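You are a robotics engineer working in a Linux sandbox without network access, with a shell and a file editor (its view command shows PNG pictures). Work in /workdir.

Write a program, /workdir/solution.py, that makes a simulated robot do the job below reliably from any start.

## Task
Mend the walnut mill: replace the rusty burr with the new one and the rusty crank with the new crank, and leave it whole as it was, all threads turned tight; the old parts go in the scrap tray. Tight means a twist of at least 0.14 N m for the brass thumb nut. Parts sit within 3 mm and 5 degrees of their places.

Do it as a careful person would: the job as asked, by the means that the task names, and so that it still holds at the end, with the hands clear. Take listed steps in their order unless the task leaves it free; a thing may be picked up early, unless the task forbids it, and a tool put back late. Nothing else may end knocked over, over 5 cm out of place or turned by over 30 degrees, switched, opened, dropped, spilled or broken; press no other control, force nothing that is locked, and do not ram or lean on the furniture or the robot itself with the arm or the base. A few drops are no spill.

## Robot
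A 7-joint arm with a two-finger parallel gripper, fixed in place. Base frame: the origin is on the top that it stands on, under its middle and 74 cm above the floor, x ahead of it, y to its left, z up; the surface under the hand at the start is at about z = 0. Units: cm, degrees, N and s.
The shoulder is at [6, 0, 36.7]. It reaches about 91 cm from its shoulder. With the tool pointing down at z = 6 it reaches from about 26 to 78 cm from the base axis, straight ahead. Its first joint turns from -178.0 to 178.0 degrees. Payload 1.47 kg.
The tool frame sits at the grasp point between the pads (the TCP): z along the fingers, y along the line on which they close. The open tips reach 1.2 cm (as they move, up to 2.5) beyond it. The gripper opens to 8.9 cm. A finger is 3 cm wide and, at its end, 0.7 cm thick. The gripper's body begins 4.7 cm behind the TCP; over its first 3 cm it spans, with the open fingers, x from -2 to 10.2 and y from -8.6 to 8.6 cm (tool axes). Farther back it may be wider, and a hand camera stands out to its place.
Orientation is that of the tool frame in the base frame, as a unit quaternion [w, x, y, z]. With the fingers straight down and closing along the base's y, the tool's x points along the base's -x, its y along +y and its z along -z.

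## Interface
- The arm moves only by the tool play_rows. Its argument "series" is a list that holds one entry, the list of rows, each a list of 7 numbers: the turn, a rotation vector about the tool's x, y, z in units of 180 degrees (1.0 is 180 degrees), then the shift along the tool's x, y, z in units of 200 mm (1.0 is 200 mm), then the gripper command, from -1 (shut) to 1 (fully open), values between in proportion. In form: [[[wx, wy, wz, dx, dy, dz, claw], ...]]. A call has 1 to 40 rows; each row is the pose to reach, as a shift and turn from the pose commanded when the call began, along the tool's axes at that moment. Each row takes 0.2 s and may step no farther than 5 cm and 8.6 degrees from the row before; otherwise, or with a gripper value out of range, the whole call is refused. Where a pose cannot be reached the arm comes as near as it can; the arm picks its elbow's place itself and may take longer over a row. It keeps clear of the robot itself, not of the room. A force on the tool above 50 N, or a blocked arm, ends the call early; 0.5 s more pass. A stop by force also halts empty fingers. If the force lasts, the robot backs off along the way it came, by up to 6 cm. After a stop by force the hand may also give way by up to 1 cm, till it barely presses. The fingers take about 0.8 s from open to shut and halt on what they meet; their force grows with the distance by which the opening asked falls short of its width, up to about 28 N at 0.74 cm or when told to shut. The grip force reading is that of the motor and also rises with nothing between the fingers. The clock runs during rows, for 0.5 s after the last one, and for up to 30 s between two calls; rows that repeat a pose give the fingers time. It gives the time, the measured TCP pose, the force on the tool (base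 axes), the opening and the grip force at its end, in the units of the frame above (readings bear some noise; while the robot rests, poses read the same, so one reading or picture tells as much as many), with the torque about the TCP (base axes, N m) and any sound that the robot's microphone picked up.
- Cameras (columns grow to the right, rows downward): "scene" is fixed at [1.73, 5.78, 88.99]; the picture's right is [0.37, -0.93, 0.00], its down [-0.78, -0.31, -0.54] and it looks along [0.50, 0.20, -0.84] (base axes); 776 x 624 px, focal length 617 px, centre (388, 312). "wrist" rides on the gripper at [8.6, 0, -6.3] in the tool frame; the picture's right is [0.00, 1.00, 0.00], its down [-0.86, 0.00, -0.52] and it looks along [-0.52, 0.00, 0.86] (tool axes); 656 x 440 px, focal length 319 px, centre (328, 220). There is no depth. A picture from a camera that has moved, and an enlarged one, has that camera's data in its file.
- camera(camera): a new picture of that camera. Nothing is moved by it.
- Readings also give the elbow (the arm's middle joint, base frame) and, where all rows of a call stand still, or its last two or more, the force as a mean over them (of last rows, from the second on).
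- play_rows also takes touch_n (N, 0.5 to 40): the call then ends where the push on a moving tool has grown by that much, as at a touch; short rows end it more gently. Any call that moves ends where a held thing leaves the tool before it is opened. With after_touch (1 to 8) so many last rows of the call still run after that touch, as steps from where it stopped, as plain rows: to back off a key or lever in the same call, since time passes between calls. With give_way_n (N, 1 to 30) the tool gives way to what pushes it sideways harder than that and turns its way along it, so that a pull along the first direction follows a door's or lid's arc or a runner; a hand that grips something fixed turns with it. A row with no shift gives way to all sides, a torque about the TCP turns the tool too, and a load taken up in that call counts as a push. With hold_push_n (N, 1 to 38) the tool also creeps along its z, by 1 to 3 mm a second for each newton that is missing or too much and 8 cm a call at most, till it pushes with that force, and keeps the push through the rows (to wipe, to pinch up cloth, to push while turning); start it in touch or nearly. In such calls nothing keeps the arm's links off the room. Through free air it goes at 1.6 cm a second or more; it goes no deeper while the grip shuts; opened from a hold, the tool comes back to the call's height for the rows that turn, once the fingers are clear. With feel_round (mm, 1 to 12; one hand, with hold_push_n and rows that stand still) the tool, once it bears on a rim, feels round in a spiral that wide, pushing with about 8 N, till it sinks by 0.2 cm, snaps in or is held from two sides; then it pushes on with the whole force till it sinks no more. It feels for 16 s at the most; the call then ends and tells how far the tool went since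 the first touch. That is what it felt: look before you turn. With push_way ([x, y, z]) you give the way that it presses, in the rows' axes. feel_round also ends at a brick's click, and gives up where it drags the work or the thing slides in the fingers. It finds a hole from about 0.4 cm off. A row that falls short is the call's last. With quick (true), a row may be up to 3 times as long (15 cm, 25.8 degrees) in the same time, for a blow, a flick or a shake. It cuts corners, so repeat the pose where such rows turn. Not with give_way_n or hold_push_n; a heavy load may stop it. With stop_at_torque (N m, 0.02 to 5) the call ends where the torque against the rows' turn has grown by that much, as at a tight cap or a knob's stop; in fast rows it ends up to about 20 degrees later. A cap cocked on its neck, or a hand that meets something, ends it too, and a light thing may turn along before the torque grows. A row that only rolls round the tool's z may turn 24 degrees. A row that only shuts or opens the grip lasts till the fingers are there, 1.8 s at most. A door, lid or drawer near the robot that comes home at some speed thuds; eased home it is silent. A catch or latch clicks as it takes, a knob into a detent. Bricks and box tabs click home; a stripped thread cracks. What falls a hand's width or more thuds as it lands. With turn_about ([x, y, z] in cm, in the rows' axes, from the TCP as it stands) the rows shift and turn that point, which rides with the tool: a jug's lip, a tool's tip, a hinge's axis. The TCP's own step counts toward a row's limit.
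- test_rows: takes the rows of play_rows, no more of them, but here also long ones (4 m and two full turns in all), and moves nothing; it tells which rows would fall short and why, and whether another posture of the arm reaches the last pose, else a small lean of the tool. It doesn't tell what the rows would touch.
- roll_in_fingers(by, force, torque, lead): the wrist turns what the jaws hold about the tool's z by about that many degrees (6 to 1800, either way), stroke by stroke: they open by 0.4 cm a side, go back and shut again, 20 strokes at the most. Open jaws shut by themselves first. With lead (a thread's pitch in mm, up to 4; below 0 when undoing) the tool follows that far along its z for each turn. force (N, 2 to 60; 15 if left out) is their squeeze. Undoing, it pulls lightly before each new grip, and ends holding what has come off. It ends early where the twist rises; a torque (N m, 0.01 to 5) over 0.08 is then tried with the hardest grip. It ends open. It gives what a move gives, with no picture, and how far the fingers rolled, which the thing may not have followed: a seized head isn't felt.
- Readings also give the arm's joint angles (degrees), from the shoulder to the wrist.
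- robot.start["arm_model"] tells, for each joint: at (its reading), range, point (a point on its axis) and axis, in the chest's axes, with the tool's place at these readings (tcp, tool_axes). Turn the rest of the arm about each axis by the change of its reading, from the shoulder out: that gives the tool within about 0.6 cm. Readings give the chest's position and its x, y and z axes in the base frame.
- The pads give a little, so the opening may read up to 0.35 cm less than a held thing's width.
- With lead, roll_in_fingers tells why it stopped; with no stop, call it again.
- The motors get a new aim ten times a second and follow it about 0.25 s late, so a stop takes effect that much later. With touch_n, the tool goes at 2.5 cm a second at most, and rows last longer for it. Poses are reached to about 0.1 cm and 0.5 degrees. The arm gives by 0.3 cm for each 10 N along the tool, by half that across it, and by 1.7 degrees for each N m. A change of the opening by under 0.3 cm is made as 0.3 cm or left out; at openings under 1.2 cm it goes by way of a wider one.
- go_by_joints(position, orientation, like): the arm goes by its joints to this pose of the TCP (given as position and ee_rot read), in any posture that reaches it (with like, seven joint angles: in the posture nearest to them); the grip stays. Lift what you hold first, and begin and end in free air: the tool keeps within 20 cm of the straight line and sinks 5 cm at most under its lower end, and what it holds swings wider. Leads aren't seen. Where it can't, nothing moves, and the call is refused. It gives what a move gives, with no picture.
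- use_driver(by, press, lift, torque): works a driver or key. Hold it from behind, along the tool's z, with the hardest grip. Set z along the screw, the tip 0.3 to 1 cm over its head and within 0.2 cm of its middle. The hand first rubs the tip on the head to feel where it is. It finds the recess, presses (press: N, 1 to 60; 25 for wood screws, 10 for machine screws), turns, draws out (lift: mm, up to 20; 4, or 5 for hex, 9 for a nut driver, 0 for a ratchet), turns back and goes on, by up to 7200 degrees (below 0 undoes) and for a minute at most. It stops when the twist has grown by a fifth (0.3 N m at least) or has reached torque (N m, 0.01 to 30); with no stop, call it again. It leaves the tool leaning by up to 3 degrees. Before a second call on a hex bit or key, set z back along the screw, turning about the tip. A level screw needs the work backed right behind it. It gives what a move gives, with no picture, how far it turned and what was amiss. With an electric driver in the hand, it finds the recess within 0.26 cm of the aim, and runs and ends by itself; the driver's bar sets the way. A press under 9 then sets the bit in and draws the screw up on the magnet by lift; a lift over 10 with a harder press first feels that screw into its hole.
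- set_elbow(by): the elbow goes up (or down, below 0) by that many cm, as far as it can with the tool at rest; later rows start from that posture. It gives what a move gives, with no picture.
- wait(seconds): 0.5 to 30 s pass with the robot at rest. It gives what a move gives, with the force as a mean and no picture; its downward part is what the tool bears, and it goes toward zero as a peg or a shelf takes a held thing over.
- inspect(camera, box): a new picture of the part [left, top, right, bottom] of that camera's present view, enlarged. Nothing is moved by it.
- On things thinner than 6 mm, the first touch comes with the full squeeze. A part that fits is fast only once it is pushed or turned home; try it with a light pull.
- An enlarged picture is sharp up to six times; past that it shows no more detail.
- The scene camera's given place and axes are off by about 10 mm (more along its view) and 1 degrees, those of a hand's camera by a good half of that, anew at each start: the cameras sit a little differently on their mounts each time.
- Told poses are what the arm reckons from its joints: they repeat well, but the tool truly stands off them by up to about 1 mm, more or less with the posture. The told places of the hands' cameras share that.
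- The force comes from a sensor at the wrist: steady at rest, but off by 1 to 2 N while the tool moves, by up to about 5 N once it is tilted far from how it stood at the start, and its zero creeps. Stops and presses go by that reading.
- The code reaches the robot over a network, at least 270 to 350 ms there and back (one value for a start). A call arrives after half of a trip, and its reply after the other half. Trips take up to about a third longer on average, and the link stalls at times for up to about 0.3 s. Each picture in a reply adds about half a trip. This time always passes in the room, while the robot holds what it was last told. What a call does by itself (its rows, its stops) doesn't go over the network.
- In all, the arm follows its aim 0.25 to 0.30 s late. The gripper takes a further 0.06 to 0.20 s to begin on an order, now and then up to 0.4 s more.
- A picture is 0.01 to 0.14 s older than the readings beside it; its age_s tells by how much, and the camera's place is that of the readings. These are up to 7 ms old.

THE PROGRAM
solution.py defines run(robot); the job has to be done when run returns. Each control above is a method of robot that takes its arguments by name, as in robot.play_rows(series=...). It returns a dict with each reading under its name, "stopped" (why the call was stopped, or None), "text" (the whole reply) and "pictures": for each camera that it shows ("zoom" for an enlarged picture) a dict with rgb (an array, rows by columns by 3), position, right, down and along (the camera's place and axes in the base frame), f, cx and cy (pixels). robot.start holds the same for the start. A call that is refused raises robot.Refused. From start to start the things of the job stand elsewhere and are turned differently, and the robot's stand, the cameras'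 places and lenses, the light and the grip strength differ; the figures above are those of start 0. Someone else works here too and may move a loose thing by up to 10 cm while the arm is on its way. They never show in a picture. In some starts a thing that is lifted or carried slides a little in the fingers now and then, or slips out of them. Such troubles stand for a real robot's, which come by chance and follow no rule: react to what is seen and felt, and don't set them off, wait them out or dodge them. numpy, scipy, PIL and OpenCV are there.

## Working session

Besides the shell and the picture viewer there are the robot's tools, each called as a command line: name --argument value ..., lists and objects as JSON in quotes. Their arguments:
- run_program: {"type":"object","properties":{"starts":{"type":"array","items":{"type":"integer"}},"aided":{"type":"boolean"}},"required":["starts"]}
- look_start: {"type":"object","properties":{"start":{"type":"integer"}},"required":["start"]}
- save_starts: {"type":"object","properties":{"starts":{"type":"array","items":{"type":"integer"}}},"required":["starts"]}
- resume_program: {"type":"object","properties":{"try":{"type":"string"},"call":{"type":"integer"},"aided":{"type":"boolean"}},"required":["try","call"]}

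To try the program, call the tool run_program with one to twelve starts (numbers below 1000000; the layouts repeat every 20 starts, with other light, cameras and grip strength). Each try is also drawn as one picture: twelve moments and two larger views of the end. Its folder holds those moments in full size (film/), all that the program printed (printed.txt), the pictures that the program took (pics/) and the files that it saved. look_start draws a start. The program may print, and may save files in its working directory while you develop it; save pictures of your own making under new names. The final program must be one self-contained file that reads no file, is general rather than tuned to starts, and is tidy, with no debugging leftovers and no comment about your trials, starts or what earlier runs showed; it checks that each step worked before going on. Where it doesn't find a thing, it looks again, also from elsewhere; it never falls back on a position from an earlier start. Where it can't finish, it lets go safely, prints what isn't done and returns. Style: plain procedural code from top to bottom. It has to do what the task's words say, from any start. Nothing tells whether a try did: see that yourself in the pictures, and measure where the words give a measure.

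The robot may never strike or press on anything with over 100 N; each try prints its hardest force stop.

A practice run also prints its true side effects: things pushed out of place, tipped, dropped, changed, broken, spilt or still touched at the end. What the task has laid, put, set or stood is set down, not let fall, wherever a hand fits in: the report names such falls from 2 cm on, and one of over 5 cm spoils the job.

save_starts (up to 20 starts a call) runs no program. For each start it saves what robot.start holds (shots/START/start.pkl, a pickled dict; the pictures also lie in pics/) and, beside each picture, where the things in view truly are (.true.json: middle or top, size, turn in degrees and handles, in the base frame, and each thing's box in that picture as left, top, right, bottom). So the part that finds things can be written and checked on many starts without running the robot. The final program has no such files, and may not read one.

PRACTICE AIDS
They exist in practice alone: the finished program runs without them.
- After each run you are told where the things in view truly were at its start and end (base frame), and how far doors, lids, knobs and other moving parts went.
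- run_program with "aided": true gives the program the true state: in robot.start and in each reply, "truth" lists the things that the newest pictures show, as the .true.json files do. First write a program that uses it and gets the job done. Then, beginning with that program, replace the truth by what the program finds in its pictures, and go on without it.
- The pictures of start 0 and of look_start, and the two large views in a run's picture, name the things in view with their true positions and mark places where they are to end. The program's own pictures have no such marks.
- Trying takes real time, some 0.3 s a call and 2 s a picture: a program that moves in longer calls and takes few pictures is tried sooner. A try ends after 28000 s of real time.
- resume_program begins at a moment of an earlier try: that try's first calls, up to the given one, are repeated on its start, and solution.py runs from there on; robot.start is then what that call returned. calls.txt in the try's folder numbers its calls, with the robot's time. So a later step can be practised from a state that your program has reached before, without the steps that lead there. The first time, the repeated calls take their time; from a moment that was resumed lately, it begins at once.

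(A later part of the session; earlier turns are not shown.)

```bash
cd /workdir && for s in 9 10; do grep -E "lower_onto|fit_the_crank" runs/046_start$s/moves.txt | tail -10 | cut -d' ' -f1,3- | sed -e 's/run\///' -e 's/fit_the_crank\///' | cut -c 1-150; echo; done; for s in 2 5 18; do sed -n '/fit_the_burr/,/STEP fit_the_nut/p' runs/046_start$s/log.txt | grep -vE "look|STEP|grip" | cut -c 1-130; echo; done; grep -E "^(229|230|236|237) " runs/046_start10/moves.txt | cut -c 1-170
```

```text
182 go t 381.6 [43.8  26.91 19.87] [-43.4  -0.1   0.1] F [0.0, -0.2, -0.7] M [0.06, -0.03, 0.0] gap 2.81 [34, 10, 1, 128, 0, 42, 79] 
184 lower_onto/move t 384.2 [43.72 26.91 17.67] [-43.3  -0.1   0.1] F [0.1, -0.3, -0.5] M [0.08, -0.02, 0.0] gap 2.81 [34, 12, 1, 129, -1, 39, 79] 
185 lower_onto/touch/move t 387.3 [43.75 26.93 16.68] [-43.3  -0.1   0.1] F [0.1, -0.1, -0.5] M [0.05, -0.02, 0.01] gap 2.81 [34, 13, 1, 130, -1, 37, 
186 lower_onto/touch/move t 389.0 [43.81 26.91 16.44] [-43.4  -0.1   0. ] F [-0.2, -0.4, 0.7] M [0.04, 0.0, 0.01] gap 2.81 [34, 14, 1, 130, -1, 37, 79
187 run/fit_the_crank t 391.1 [43.48 26.63 16.69] [-43.4  -0.    9.5] F [-0.3, -0.3, -0.8] M [0.04, -0.03, 0.0] gap 2.81 [33, 9, 2, 139, 4, 23, 75] 
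188 let_go/fingers t 392.5 [43.49 26.64 16.7 ] [-43.4  -0.    9.5] F [0.0, 0.0, 0.3] M [0.0, -0.01, -0.01] gap 3.64 [33, 9, 2, 139, 4, 23, 75] 
189 move t 394.4 [43.37 26.54 16.47] [-43.4  -0.1   9.4] F [0.0, 0.1, 2.4] M [-0.03, 0.05, 0.0] gap 3.64 [33, 9, 2, 139, 4, 22, 75] 
190 move t 396.6 [43.1  26.3  16.39] [-43.4  -0.    9.5] F [1.1, 0.1, 2.8] M [0.02, 0.0, 0.0] gap 3.64 [32, 9, 2, 140, 4, 22, 75] 
191 move t 400.6 [43.07 26.23 16.99] [-43.4  -0.1   9.4] F [-0.1, -0.2, 0.4] M [0.02, -0.01, -0.01] gap 3.64 [32, 8, 2, 140, 4, 23, 75] 
192 move t 403.1 [43.09 26.26 20.95] [-43.4  -0.1   9.4] F [0.4, 0.1, -0.2] M [-0.01, 0.05, 0.0] gap 3.64 [32, 2, 2, 139, 4, 30, 75] 

152 go t 333.2 [40.32 16.18 19.81] [-43.8   0.2   0.3] F [-0.1, 0.1, -0.9] M [0.03, -0.04, -0.01] gap 2.8 [19, -5, 6, 146, 1, 38, 68] 
154 lower_onto/move t 335.9 [40.27 16.17 17.63] [-43.8   0.2   0.2] F [-0.1, -0.2, -0.8] M [0.08, -0.05, 0.0] gap 2.8 [19, -2, 6, 147, 1, 34, 68] 
155 lower_onto/touch/move t 338.9 [40.3  16.2  16.62] [-43.8   0.2   0.2] F [0.0, -0.1, -0.7] M [0.06, -0.04, 0.0] gap 2.8 [19, 0, 7, 147, 0, 32, 68] 
156 lower_onto/touch/move t 340.7 [40.35 16.19 16.4 ] [-43.8   0.2   0.3] F [0.1, -0.4, 0.4] M [0.05, -0.05, 0.0] gap 2.8 [19, 0, 7, 147, 0, 32, 69] s
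157 run/fit_the_crank t 342.7 [40.12 15.9  16.62] [-43.5   0.2   9.8] F [-0.1, -0.2, -1.0] M [0.05, -0.02, 0.0] gap 2.8 [19, -4, 6, 155, 12, 20, 57] 
158 let_go/fingers t 344.2 [40.13 15.9  16.63] [-43.5   0.2   9.8] F [0.1, 0.0, -0.2] M [0.02, 0.02, -0.01] gap 3.64 [19, -4, 6, 155, 12, 20, 57] 
159 move t 346.0 [40.   15.81 16.45] [-43.5   0.2   9.7] F [-0.3, 0.2, 2.8] M [-0.01, 0.1, 0.0] gap 3.64 [19, -4, 6, 156, 12, 20, 57] 
160 move t 348.5 [39.74 15.53 16.39] [-43.5   0.2   9.8] F [1.0, 0.9, 2.5] M [0.01, 0.04, 0.0] gap 3.64 [19, -4, 6, 156, 13, 19, 56] 
161 move t 352.5 [39.68 15.5  16.83] [-43.5   0.2   9.7] F [0.2, -0.2, -0.1] M [0.05, 0.03, 0.0] gap 3.64 [19, -5, 6, 156, 13, 20, 56] 
162 move t 355.2 [39.72 15.53 20.89] [-43.5   0.2   9.8] F [0.0, -0.2, 0.0] M [0.04, 0.0, 0.0] gap 3.64 [18, -13, 6, 155, 11, 29, 58] 

      T 121 rusty burr [67.2, 49.1, 4.8] -120.0 0
127 t281 held new burr [-0.14 -0.04  0.12] [-1.49  0.81  0.49] 0.97
      T 130 new burr [50.9, 26.9, 21.1] -45.0 0
130 t287 held new burr [-0.01  0.05  0.02] [0.34 0.65 0.2 ] 0.97
135 t301 lowered [0. 0. 0.] 0.02 [-0.04 -0.02 -2.08] [0.5, -0.2, -3.3]
      T 141 new burr [50.9, 26.9, 9.9] -45.0 0
143 t320 burr seated [0.02 0.04 0.05] 1.84 0.82
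      T 152 new crank [28.7, 16.5, 2.3] -30.0 0
152 t339 held new crank [-0.13 -0.03  0.18] [-0.69 -0.17 -0.23] 0.81
      T 155 new crank [48.1, 23.9, 19.0] -132.0 0
155 t346 held new crank [-0.28  0.07  0.15] [ 0.02 -0.26 -0.17] 0.92
157 t351 lowered [0. 0. 0.] 0.74 [0.07 0.03 0.89] [1.1, 0.1, -0.4]
      T 159 new crank [48.3, 23.8, 17.1] -132.0 0
159 t353 held new crank [ 0.18 -0.01 -0.11] [0.82 0.78 1.13] 0.91
162 t359 lowered [0. 0. 0.] -0.03 [0.03 0.01 0.11] [0.3, 0.1, -0.4]
      T 169 new burr [51.0, 26.9, 9.9] -41.0 0
      T 169 new crank [48.0, 23.5, 15.1] -131.0 12
169 t374 crank hangs [-0.26 -0.05  0.13] [-131.37   11.34   -1.72] 0.96

      T 122 rusty burr [73.3, 41.9, 4.8] -128.0 0
      T 128 new burr [36.4, 30.2, 4.4] -112.0 0
128 t295 held new burr [-0.07 -0.08  0.06] [-0.6   1.38 -2.53] 0.99
      T 131 new burr [50.9, 19.9, 21.0] -131.0 0
131 t302 held new burr [-0.06  0.02  0.03] [-0.4   0.86  2.41] 0.95
136 t316 lowered [0. 0. 0.] -0.06 [ 0.01 -0.06 -2.16] [-0.4, -0.4, -2.2]
      T 141 new burr [50.9, 19.9, 9.9] -129.0 0
143 t334 burr seated [0.02 0.06 0.06] 5.92 0.88
      T 152 new crank [48.0, 1.8, 2.3] -110.0 0
152 t351 held new crank [-0.29 -0.01  0.32] [-0.74 -0.78 -0.2 ] 0.92
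      T 155 new crank [48.4, 16.7, 19.0] -128.0 0
155 t358 held new crank [ 0.11  0.05 -0.14] [1.   1.02 1.16] 0.91
157 t362 lowered [0. 0. 0.] 1.07 [0.08 0.06 1.21] [-0.9, -0.1, 1.0]
      T 159 new crank [48.4, 16.8, 17.0] -127.0 1
159 t364 held new crank [-0.03 -0.    0.05] [0.14 0.07 0.01] 0.93
161 t368 lowered [0. 0. 0.] 1.07 [0.06 0.04 1.2 ] [-1.0, -0.1, 1.2]
      T 163 new crank [48.5, 16.8, 17.0] -127.0 1
163 t369 held new crank [-0.02 -0.02  0.04] [0.26 0.06 0.12] 0.88
166 t376 lowered [ 0.08 -0.06  0.  ] 0.16 [ 0.13 -0.05  0.29] [-1.0, 0.0, 0.9]
      T 173 new burr [50.9, 19.8, 9.9] -127.0 0
      T 173 new crank [48.3, 16.4, 15.1] -127.0 10
173 t391 crank hangs [-0.35  0.04 -0.04] [-126.59    8.35   -0.9 ] 0.92

      T 124 rusty burr [63.6, 52.6, 4.8] -126.0 0
130 t279 held new burr [-0.21 -0.06  0.17] [ 0.34  3.42 -5.9 ] 0.96
      T 133 new burr [47.3, 30.5, 21.0] 140.0 0
133 t286 held new burr [ 0.15 -0.02  0.  ] [ 0.65 -2.49  2.13] 0.98
135 t290 lowered [0. 0. 0.] 9.70 [0.02 0.04 7.6 ] [-0.1, 0.1, -2.5]
      T 137 new burr [47.4, 30.5, 20.0] 143.0 3
137 t291 held new burr [-0.04  0.09 -0.02] [ 0.13 -0.32  0.42] 0.97
139 t296 lowered [0. 0. 0.] 9.65 [0.   0.   7.55] [-0.1, 0.0, -2.7]
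141 t297 held new burr [-0.05  0.08 -0.02] [-0.02 -0.24 -0.38] 0.96
143 t301 lowered [0.05 0.24 0.  ] 9.68 [-0.01 -0.04  7.58] [-0.2, 0.4, -2.3]
      T 145 new burr [47.4, 30.6, 20.1] 143.0 4
145 t302 held new burr [-0.03  0.06 -0.03] [ 0.12 -0.8   0.11] 0.96
147 t306 lowered [-0.18  0.17  0.  ] 9.69 [ 0.   -0.01  7.59] [0.0, 0.0, -2.2]
      T 149 new burr [47.3, 30.5, 20.0] 143.0 3
149 t308 held new burr [-0.05  0.11 -0.02] [ 0.68 -1.26 -0.08] 0.99
154 t321 lowered [-0.24 -0.07  0.  ] 0.04 [ 0.06 -0.07 -2.06] [0.7, -0.4, -2.5]
      T 160 new burr [47.3, 30.4, 9.9] 149.0 0
162 t338 burr seated [-0.05  0.01  0.05] 17.18 0.81
      T 175 new crank [25.2, 35.9, 2.3] -70.0 0
175 t359 held new crank [-0.4  -0.03  0.46] [-0.37 -2.47 -0.26] 0.84
      T 178 new crank [45.3, 26.9, 18.9] -118.0 0
178 t366 held new crank [-0.06  0.    0.06] [-0.03  2.09  0.08] 0.85
181 t373 lowered [0. 0. 0.] -0.04 [ 0.03 -0.01  0.11] [-0.7, -0.1, 0.0]
      T 188 new burr [47.4, 30.4, 9.9] 152.0 0
      T 188 new crank [45.2, 26.5, 15.1] -118.0 13
188 t388 crank hangs [-0.2  -0.15  0.29] [-118.87   12.99    1.97] 0.93

229 play_rows run/fit_the_nut/stroke t 508.4 [40.22 16.24 17.27] [52.5 -0.1 -0.1] F [-0.3, -0.3, 0.2] M [0.07, 0.02, -0.06] gap 2.93 [13, -1, 13, 147, 0, 34, -28] stopped
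230 play_rows fit_the_nut/twist/move t 509.8 [40.22 16.24 17.27] [52.6 -0.1 -0.1] F [-1.0, -1.5, 0.1] M [0.07, 0.02, -0.04] gap 2.93 [13, -1, 13, 147, 0, 34, -28] 
236 play_rows run/fit_the_nut/stroke t 518.8 [40.35 16.26 17.25] [169.6   0.3  -0.1] F [1.7, 0.7, 0.2] M [0.03, -0.02, -0.06] gap 2.95 [14, -1, 12, 147, 0, 34, -144] stop
237 play_rows fit_the_nut/twist/move t 520.3 [40.35 16.26 17.25] [169.6   0.3  -0.1] F [2.3, 0.1, 0.2] M [0.01, -0.05, -0.03] gap 2.95 [14, -1, 12, 147, 0, 33, -144] 
```

```bash
cd /workdir && sed -n '/^def st/,/^def /p' dev/e3.py | head -12; for r in 034 035 036 037 038; do echo == $r; cut -c 1-230 runs/${r}_start15/printed.txt | grep -vE "^(push|drag|pre|open)" | head -8; done; grep -E "^(push|drag|pre|open)" runs/038_start15/printed.txt | head -6 | cut -c 1-200
```

```text
def st():
    c=S.robot.camera(camera='scene'); d={x['name']:x for x in c['truth']}; k='new crank'
    return (d[k]['centre'],d[k]['yaw'],d[k]['tilt'],d[k]['foot_top_z'][0],d.get('new burr',{}).get('yaw'),d.get('new burr',{}).get('tilt'),d['enamel hopper']['tilt']) if k in d else None
m=np.array([43.83,26.89,0]); Z=np.array([0,0,1.]); u=rz(-135)@[1,0,0]; v=np.cross(Z,u)
p0=m+15.93*Z
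def pose(a,du,dz,tw,dv=0):
== 034
([40.9, 24.0, 16.9], -135.0, 0, 14.6, 135.0, 0, 0)
[38.01 20.98 18.11] ([41.0, 24.0, 16.4], -135.0, 0, 14.1, 135.0, 0, 0)
    2.45 2.48 (-135.0, 16, 11.5)
    2.76 2.81 (-135.0, 17, 11.4)
    3.07 3.08 (-136.0, 19, 11.2)
    3.8 3.79 (-137.0, 25, 10.9)
    2.45 2.44 (151.0, 0, 0.0)
== 035
([40.9, 24.0, 16.9], -135.0, 0, 14.6, 135.0, 0, 0)
[37.97 21.02 18.08] ([41.0, 24.0, 16.5], -135.0, 1, 14.1, 135.0, 0, 0)
[37.96, 21.0, 17.88] [0.21, 0.19, -1.47] None ([41.0, 24.0, 16.3], -135.0, 1, 13.9, 135.0, 0, 0)
[37.96 20.98 17.06] ([41.0, 24.0, 15.5], -135.0, 1, 13.1, 135.0, 0, 0)
    2.45 2.56 (-132.0, 19, 11.3)
    2.76 2.68 (-132.0, 23, 11.1)
    3.07 3.12 (-132.0, 25, 10.9)
    3.8 3.79 (-132.0, 28, 10.6)
== 036
move t 368.9 p [29.58, 21.3, 3.05] yaw -131.0 F [0.5, -0.4, 0.5] M [0.03, 0.08, 0.03] gap 3.55 0.0 q [46, 22, -1, 157, 14, 1, 163] stopped in row 5: the force on the tool changed by as much as was asked; the commanded pose now lie
move t 370.4 p [29.6, 21.31, 3.13] yaw -131.0 F [0.3, 0.0, -0.1] M [-0.01, 0.03, 0.03] gap 3.55 0.0 q [46, 22, -1, 157, 14, 1, 163] 
grip t 371.9 p [29.6, 21.31, 3.13] yaw -131.0 F [0.4, -0.3, 0.9] M [-0.03, 0.0, 0.01] gap 2.81 27.6 q [46, 22, -1, 157, 14, 1, 163] 
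   >> mean force: [0.35, 0.04, 0.22]
([32.7, 18.7, 2.3], -41.0, 0, 0.0, 136.0, 0, 0)
([32.6, 18.8, 5.1], -41.0, 0, 2.9, 136.0, 0, 0)
([32.6, 18.8, 21.1], -41.0, 0, 18.9, 136.0, 0, 0)
([29.5, 25.5, 21.1], 90.0, 0, 18.8, 136.0, 0, 0)
== 037
[43.86 26.9  16.42] ([41.0, 24.0, 15.9], -135.0, 0, 13.6, 136.0, 0, 0)
(9.5, 0.25, 0.4, 0) [(-135.0, 9, 11.9), (-135.0, 9, 11.9), (-135.0, 9, 11.9)] ([40.8, 23.8, 15.1], -135.0, 9, 11.9, 135.0, 0, 0)
(9.5, 0.25, 0.4, 0) [(-135.0, 10, 11.9), (-135.0, 10, 11.9), (-135.0, 10, 11.9)] ([40.8, 23.8, 15.1], -135.0, 10, 11.9, 135.0, 0, 0)
(9.5, 0.25, 0.4, 0) [(-135.0, 9, 11.9), (-135.0, 9, 11.9), (-135.0, 9, 11.9)] ([40.8, 23.8, 15.1], -135.0, 9, 11.9, 135.0, 0, 0)
(9.5, 0.25, 0.0, 0) [(-134.0, 10, 11.9), (-134.0, 10, 11.9), (-134.0, 10, 11.9)] ([40.8, 23.8, 15.1], -134.0, 10, 11.9, 135.0, 0, 0)
(9.5, 0.25, 0.4, 0.5) [(-132.0, 10, 11.9), (-132.0, 10, 11.9), (-132.0, 10, 11.9)] ([41.0, 23.6, 15.1], -132.0, 10, 11.9, 136.0, 0, 0)
== 038
(-0.8, 0, 0) [(-135.0, 11, 11.9), (-135.0, 11, 11.9), (-135.0, 11, 11.9)] ([40.8, 23.8, 15.1], -135.0, 11, 11.9, 135.0, 0, 0)
(0.8, 0, 0) [(-135.0, 11, 11.9), (-135.0, 11, 11.9), (-135.0, 11, 11.9)] ([40.8, 23.8, 15.1], -135.0, 11, 11.9, 135.0, 0, 0)
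(-0.8, 0.25, 0.4) [(-135.0, 9, 11.9), (-135.0, 9, 11.9), (-135.0, 9, 11.9)] ([40.8, 23.9, 15.1], -135.0, 9, 11.9, 135.0, 0, 0)
(-0.8, 0.4, 0.45) [(-135.0, 10, 11.9), (-135.0, 10, 11.9), (-135.0, 10, 11.9)] ([40.8, 23.8, 15.1], -135.0, 10, 11.9, 135.0, 0, 0)
(0.8, 0.25, 0.4) [(-135.0, 10, 11.9), (-135.0, 10, 11.9), (-135.0, 10, 11.9)] ([40.7, 23.9, 15.1], -135.0, 10, 11.9, 135.0, 0, 0)
(0.8, 0, 0.3) [(-135.0, 10, 11.9), (-135.0, 10, 11.9), (-135.0, 10, 11.9)] ([40.7, 23.9, 15.1], -135.0, 10, 11.9, 135.0, 0, 0)
pre gap 2.81 28.1 u 0.37 v -0.03 z 16.59 Fu 1.3 Fv 0.4 Fz -0.7 ([40.9, 23.9, 15.1], -135.0, 9, 12.0, 135.0, 0, 0)
open gap 3.84 0.1 u 0.30 v -0.01 z 16.59 Fu 0.4 Fv 0.3 Fz 0.2 ([40.8, 23.8, 15.1], -135.0, 11, 11.9, 135.0, 0, 0)
push gap 3.89 1.0 u -0.16 v -0.01 z 16.61 Fu 2.1 Fv 0.1 Fz -0.7 ([40.9, 23.9, 15.1], -135.0, 10, 11.9, 135.0, 0, 0)
push gap 3.92 2.2 u 1.14 v 0.01 z 16.45 Fu -4.1 Fv 0.9 Fz 0.3 ([40.7, 23.7, 15.1], -135.0, 11, 11.8, 135.0, 1, 0)
push gap 3.89 1.5 u -0.17 v -0.04 z 16.60 Fu 1.8 Fv 0.5 Fz -0.1 ([40.8, 23.9, 15.1], -135.0, 10, 11.9, 135.0, 0, 0)
drag gap 3.84 0.1 u 0.90 v -0.02 z 16.34 Fu -0.3 Fv -0.9 Fz 2.5 ([40.8, 23.9, 15.0], -135.0, 9, 12.0, 135.0, 0, 0)
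```

```bash
cd /workdir && sed -n '/STEP remove_nut/,/fit_the_crank/p' runs/046_start9/log.txt | grep -vE "pull|look" | cut -c 1-150
```

```text
35 t53 STEP remove_nut
92 t187 STEP remove_crank
      T 95 brass thumb nut [30.2, 38.3, 1.0] -95.0 0
      T 95 rusty burr [43.8, 26.9, 9.9] -134.0 0
      T 95 rusty crank [40.9, 23.7, 15.1] -132.0 9
95 t190 old crank -132.34 0.79
95 t190 grip rusty crank ('hub sides', 180, 0) 5.06
      T 104 rusty burr [43.9, 26.8, 9.9] -134.0 0
      T 104 rusty crank [59.2, 44.4, 13.6] 105.0 0
104 t212 tray 0.28 235.41
109 t224 STEP remove_burr
109 t224 grip rusty burr ('shaft', 35.281751049609994, 24) 8.01
      T 119 rusty burr [64.8, 48.6, 9.9] -125.0 1
      T 119 rusty crank [59.1, 44.2, 2.7] 105.0 0
      T 119 scrap [61.5, 47.1, 0.4] -135.0 None
      T 119 scrap tray [61.5, 47.1, 1.4] -135.0 0
119 t264 tray 0.00 149.60
124 t275 STEP fit_the_burr
124 t275 grip new burr ('shaft', 30, 0) 2.47
      T 126 rusty burr [64.8, 48.6, 4.8] -125.0 0
132 t288 held new burr [-0.11  0.05  0.1 ] [-0.25  2.03  0.22] 0.98
      T 135 new burr [43.9, 26.8, 21.1] 45.0 0
135 t294 held new burr [-0.08  0.    0.02] [-1.16 -1.77  3.09] 0.99
137 t299 lowered [0. 0. 0.] 9.65 [-0.   -0.    7.55] [-0.1, -0.2, -2.3]
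      T 139 new burr [44.0, 27.0, 20.1] 47.0 2
139 t300 held new burr [0.04 0.01 0.03] [-0.08 -0.1   0.15] 0.99
141 t304 lowered [0. 0. 0.] 9.65 [0.02 0.04 7.55] [0.0, -0.2, -2.0]
143 t306 held new burr [ 0.08 -0.01  0.02] [-0.56  0.51  0.71] 0.97
145 t310 lowered [0.21 0.13 0.  ] 9.65 [-0.   -0.02  7.55] [0.0, -0.3, -1.8]
      T 147 new burr [44.1, 27.0, 20.1] 48.0 3
147 t311 held new burr [0.02 0.01 0.03] [-0.82  0.33 -0.02] 0.98
149 t315 lowered [-0.    0.25  0.  ] 9.64 [0.02 0.01 7.54] [0.2, -0.4, -2.0]
      T 151 new burr [44.0, 27.1, 20.1] 48.0 3
151 t317 held new burr [ 0.03 -0.    0.07] [-0.29 -0.49 -0.13] 0.99
153 t321 lowered [-0.22  0.12  0.  ] 9.65 [-0.02  0.01  7.55] [0.0, -0.2, -2.1]
      T 155 new burr [43.8, 27.1, 20.1] 48.0 3
155 t322 held new burr [ 0.1  -0.01  0.02] [-0.96 -0.53  0.09] 0.94
157 t326 lowered [-0.21 -0.13  0.  ] 9.60 [-0.04  0.01  7.5 ] [0.0, -0.1, -2.0]
      T 159 new burr [43.8, 27.0, 20.2] 48.0 3
159 t327 held new burr [-0.04  0.01  0.04] [-0.18 -0.5  -0.08] 0.99
164 t341 lowered [ 0.   -0.25  0.  ] -0.04 [-0.05  0.02 -2.14] [0.2, -0.3, -2.1]
      T 169 new burr [43.9, 26.9, 9.9] 47.0 0
171 t358 burr seated [0.01 0.05 0.08] 1.37 0.88
171 t358 STEP fit_the_crank
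```

```bash
cd /workdir; ls dev; cat dev/mk.sh; cat dev/p1.py
```

```text
data.py
dbg.py
dbg2.py
e1.py
e2.py
e3.py
e4.py
e5.py
e6.py
e7.py
e8.py
kin.py
ld.py
lib0.py
m0.png
m1.png
mk.sh
mont.py
mounts.pkl
off.py
p1.py
p2.py
p3.py
t1.py
t2.py
t3.py
cd /workdir && cat dev/p1.py dev/p2.py dev/p3.py dev/dbg2.py $1 > solution.py && python3 -c "import ast;ast.parse(open('solution.py').read())"
import itertools
import types

import cv2
import numpy as np
from scipy import ndimage, optimize, spatial
from scipy.spatial.transform import Rotation

# Lengths are in cm and angles in degrees, in the base frame.
UP = np.array([0.0, 0.0, 1.0])
SHOULDER = np.array([6.0, 0.0, 36.7])
MAX_TURN = 160          # hand yaw either side of straight out, within the last joint's range

# Heights on the mill, which stands on the bench at z = 0.
SHOULDER_TOP = 13.3     # the burr's shoulder, on which the crank rests
BURR_TOP = 14.2
SPINDLE_TOP = 15.2
NUT_TOP = 16.3
PITCH = 0.125           # of the spindle's thread
KNOB = 8.4              # from the crank's hub to its knob
SAG = 9.5               # how far a crank without its nut hangs down

# A part's place is the middle of its top face; for a crank, that of its hub.
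HEIGHT = {"nut": 1.9, "burr": 8.7, "crank": 1.1}

S = types.SimpleNamespace()


class Trouble(Exception):
    """A step did not work."""


class Dropped(Trouble):
    """The held part left the fingers."""


# ---------------------------------------------------------------- geometry

def wrap(angle, period=360):
    return (angle + period / 2) % period - period / 2


def spin(axis, angle):
    return Rotation.from_rotvec(np.asarray(axis, float) * angle, degrees=True).as_matrix()


def way(yaw):
    return np.array([np.cos(np.radians(yaw)), np.sin(np.radians(yaw)), 0.0])


def bearing(v):
    return float(np.degrees(np.arctan2(v[1], v[0])))


def at(p, z):
    return np.array([p[0], p[1], z], float)


def apart(a, b):
    return float(np.hypot(a[0] - b[0], a[1] - b[1]))


def hand(yaw, pitch=0.0):
    """Fingers down, camera side towards yaw; pitch tips the fingers towards the camera side."""
    return spin(UP, yaw) @ np.diag([1.0, -1.0, -1.0]) @ spin([0, 1, 0], pitch)


def tip_length(gap):
    """How far the finger tips reach beyond the TCP at this opening."""
    return float(np.sqrt(5.5 ** 2 - (gap / 2 - 0.9) ** 2) - 3.0)


def polar(p, R):
    """A pose as radius, azimuth, height, hand turn and lean about the shoulder's axis."""
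    azimuth = bearing(p - SHOULDER)
    local = spin(UP, -azimuth) @ R
    axis = np.cross(-UP, local[:, 2])
    lean = axis / max(np.linalg.norm(axis), 1e-9) * np.degrees(np.arccos(np.clip(-local[2, 2], -1, 1)))
    turn = bearing(spin(lean, -1) @ local[:, 0])
    return np.array([apart(p, SHOULDER), azimuth, p[2], turn, lean[0], lean[1]])


def unpolar(c):
    return at(SHOULDER + c[0] * way(c[1]), c[2]), spin(UP, c[1]) @ spin([c[4], c[5], 0], 1) @ hand(c[3])


def reach_margin(p, R):
    """Room left before the arm is stretched out or folded up at this pose; below 0 it is out of reach."""
    z = R[:, 2]
    out = p - 24.7 * z - SHOULDER
    radial = at(out, 0) - (at(out, 0) @ z) * z
    span = np.linalg.norm(out - 7.6 * radial / np.linalg.norm(radial))
    return min(64.3 - span, np.hypot(*out[:2]) - 19.5, apart(p, SHOULDER) - 14, (MAX_TURN - abs(polar(p, R)[3])) / 3)


# ---------------------------------------------------------------- motion

def pose_of(reply):
    w, x, y, z = reply["ee_rot"]
    return np.array(reply["position"], float), Rotation.from_quat([x, y, z, w]).as_matrix()


def play(poses, gap=None, **options):
    """Moves through the poses, one row each, and keeps track of the commanded pose."""
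    if gap is not None:
        S.gap = gap
    claw = float(np.clip(S.gap / 4.45 - 1, -1, 1))
    for first in range(0, len(poses), 40):
        part = poses[first:first + 40]
        rows = [[*map(float, Rotation.from_matrix(S.R.T @ R).as_rotvec() / np.pi),
                 *map(float, S.R.T @ (p - S.p) / 20), claw] for p, R in part]
        S.reply = S.robot.play_rows(series=[rows], **options)
        start, (S.p, S.R) = S.p, part[-1]
        p, R = pose_of(S.reply)
        line = (S.p - start) / max(np.linalg.norm(S.p - start), 1e-9)
        if S.reply["stopped"]:
            S.p = start + line * ((p - start) @ line)
        if np.linalg.norm(p - S.p) > 0.45 or np.degrees(Rotation.from_matrix(R.T @ S.R).magnitude()) > 1.5:
            S.p, S.R = p, R
        if S.held and S.reply["finger_gap"] < S.held.width - 0.6:
            raise Dropped(f"the {S.held.name} slipped out of the fingers")
        if S.reply["stopped"]:
            break
    return S.reply


def move(p=None, R=None, step=4.0, hold=0, **options):
    """A straight move; hold adds rows at rest."""
    p = S.p if p is None else np.asarray(p, float)
    turn = Rotation.from_matrix(S.R.T @ (S.R if R is None else R)).as_rotvec(degrees=True)
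    n = max(1, int(np.ceil(max(np.linalg.norm(p - S.p) / step, np.linalg.norm(turn) / 8))))
    poses = [(S.p + (p - S.p) * k / n, S.R @ spin(turn, k / n)) for k in range(1, n + 1)]
    return play(poses + poses[-1:] * hold, **options)


def arc(start, end):
    """Poses along a way round the shoulder's axis that keeps the last joint within its range."""
    a, b = polar(*start), polar(*end)
    a[3] += 360 * np.round((-S.reply["joint angles"][6] - a[3]) / 360)
    d = b - a
    length = np.linalg.norm([d[0], np.radians(d[1]) * max(a[0], b[0]), d[2]])
    angle = np.hypot(d[1] + d[3], abs(d[1]) * 0.6 + np.hypot(d[4], d[5])) + 0.3 * abs(d[3]) * (np.abs([a[4:], b[4:]]).max() > 1)
    n = max(1, int(np.ceil(max(length / 4, angle / 8))))
    return [unpolar(a + d * k / n) for k in range(1, n + 1)]


def swing(p, R):
    return play(arc((S.p, S.R), (p, R)))


def fingers(gap, hold=0):
    return play([(S.p, S.R)] * (1 + hold), gap=gap)["finger_gap"]


def raise_elbow():
    if abs(S.reply["joint angles"][2]) > 20:
        S.reply = S.robot.set_elbow(by=30)


def unfold(p, R):
    """Brings the arm, high above the table, into the posture with the elbow up."""
    move(at(S.p, p[2]))
    move(p)
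    x, y, z, w = Rotation.from_matrix(R).as_quat()
    S.reply = S.robot.go_by_joints(position=p.tolist(), orientation=[w, x, y, z],
                                   like=[bearing(p - SHOULDER), 0, 0, 110, 0, 80, 0])
    S.p, S.R = p, R
```

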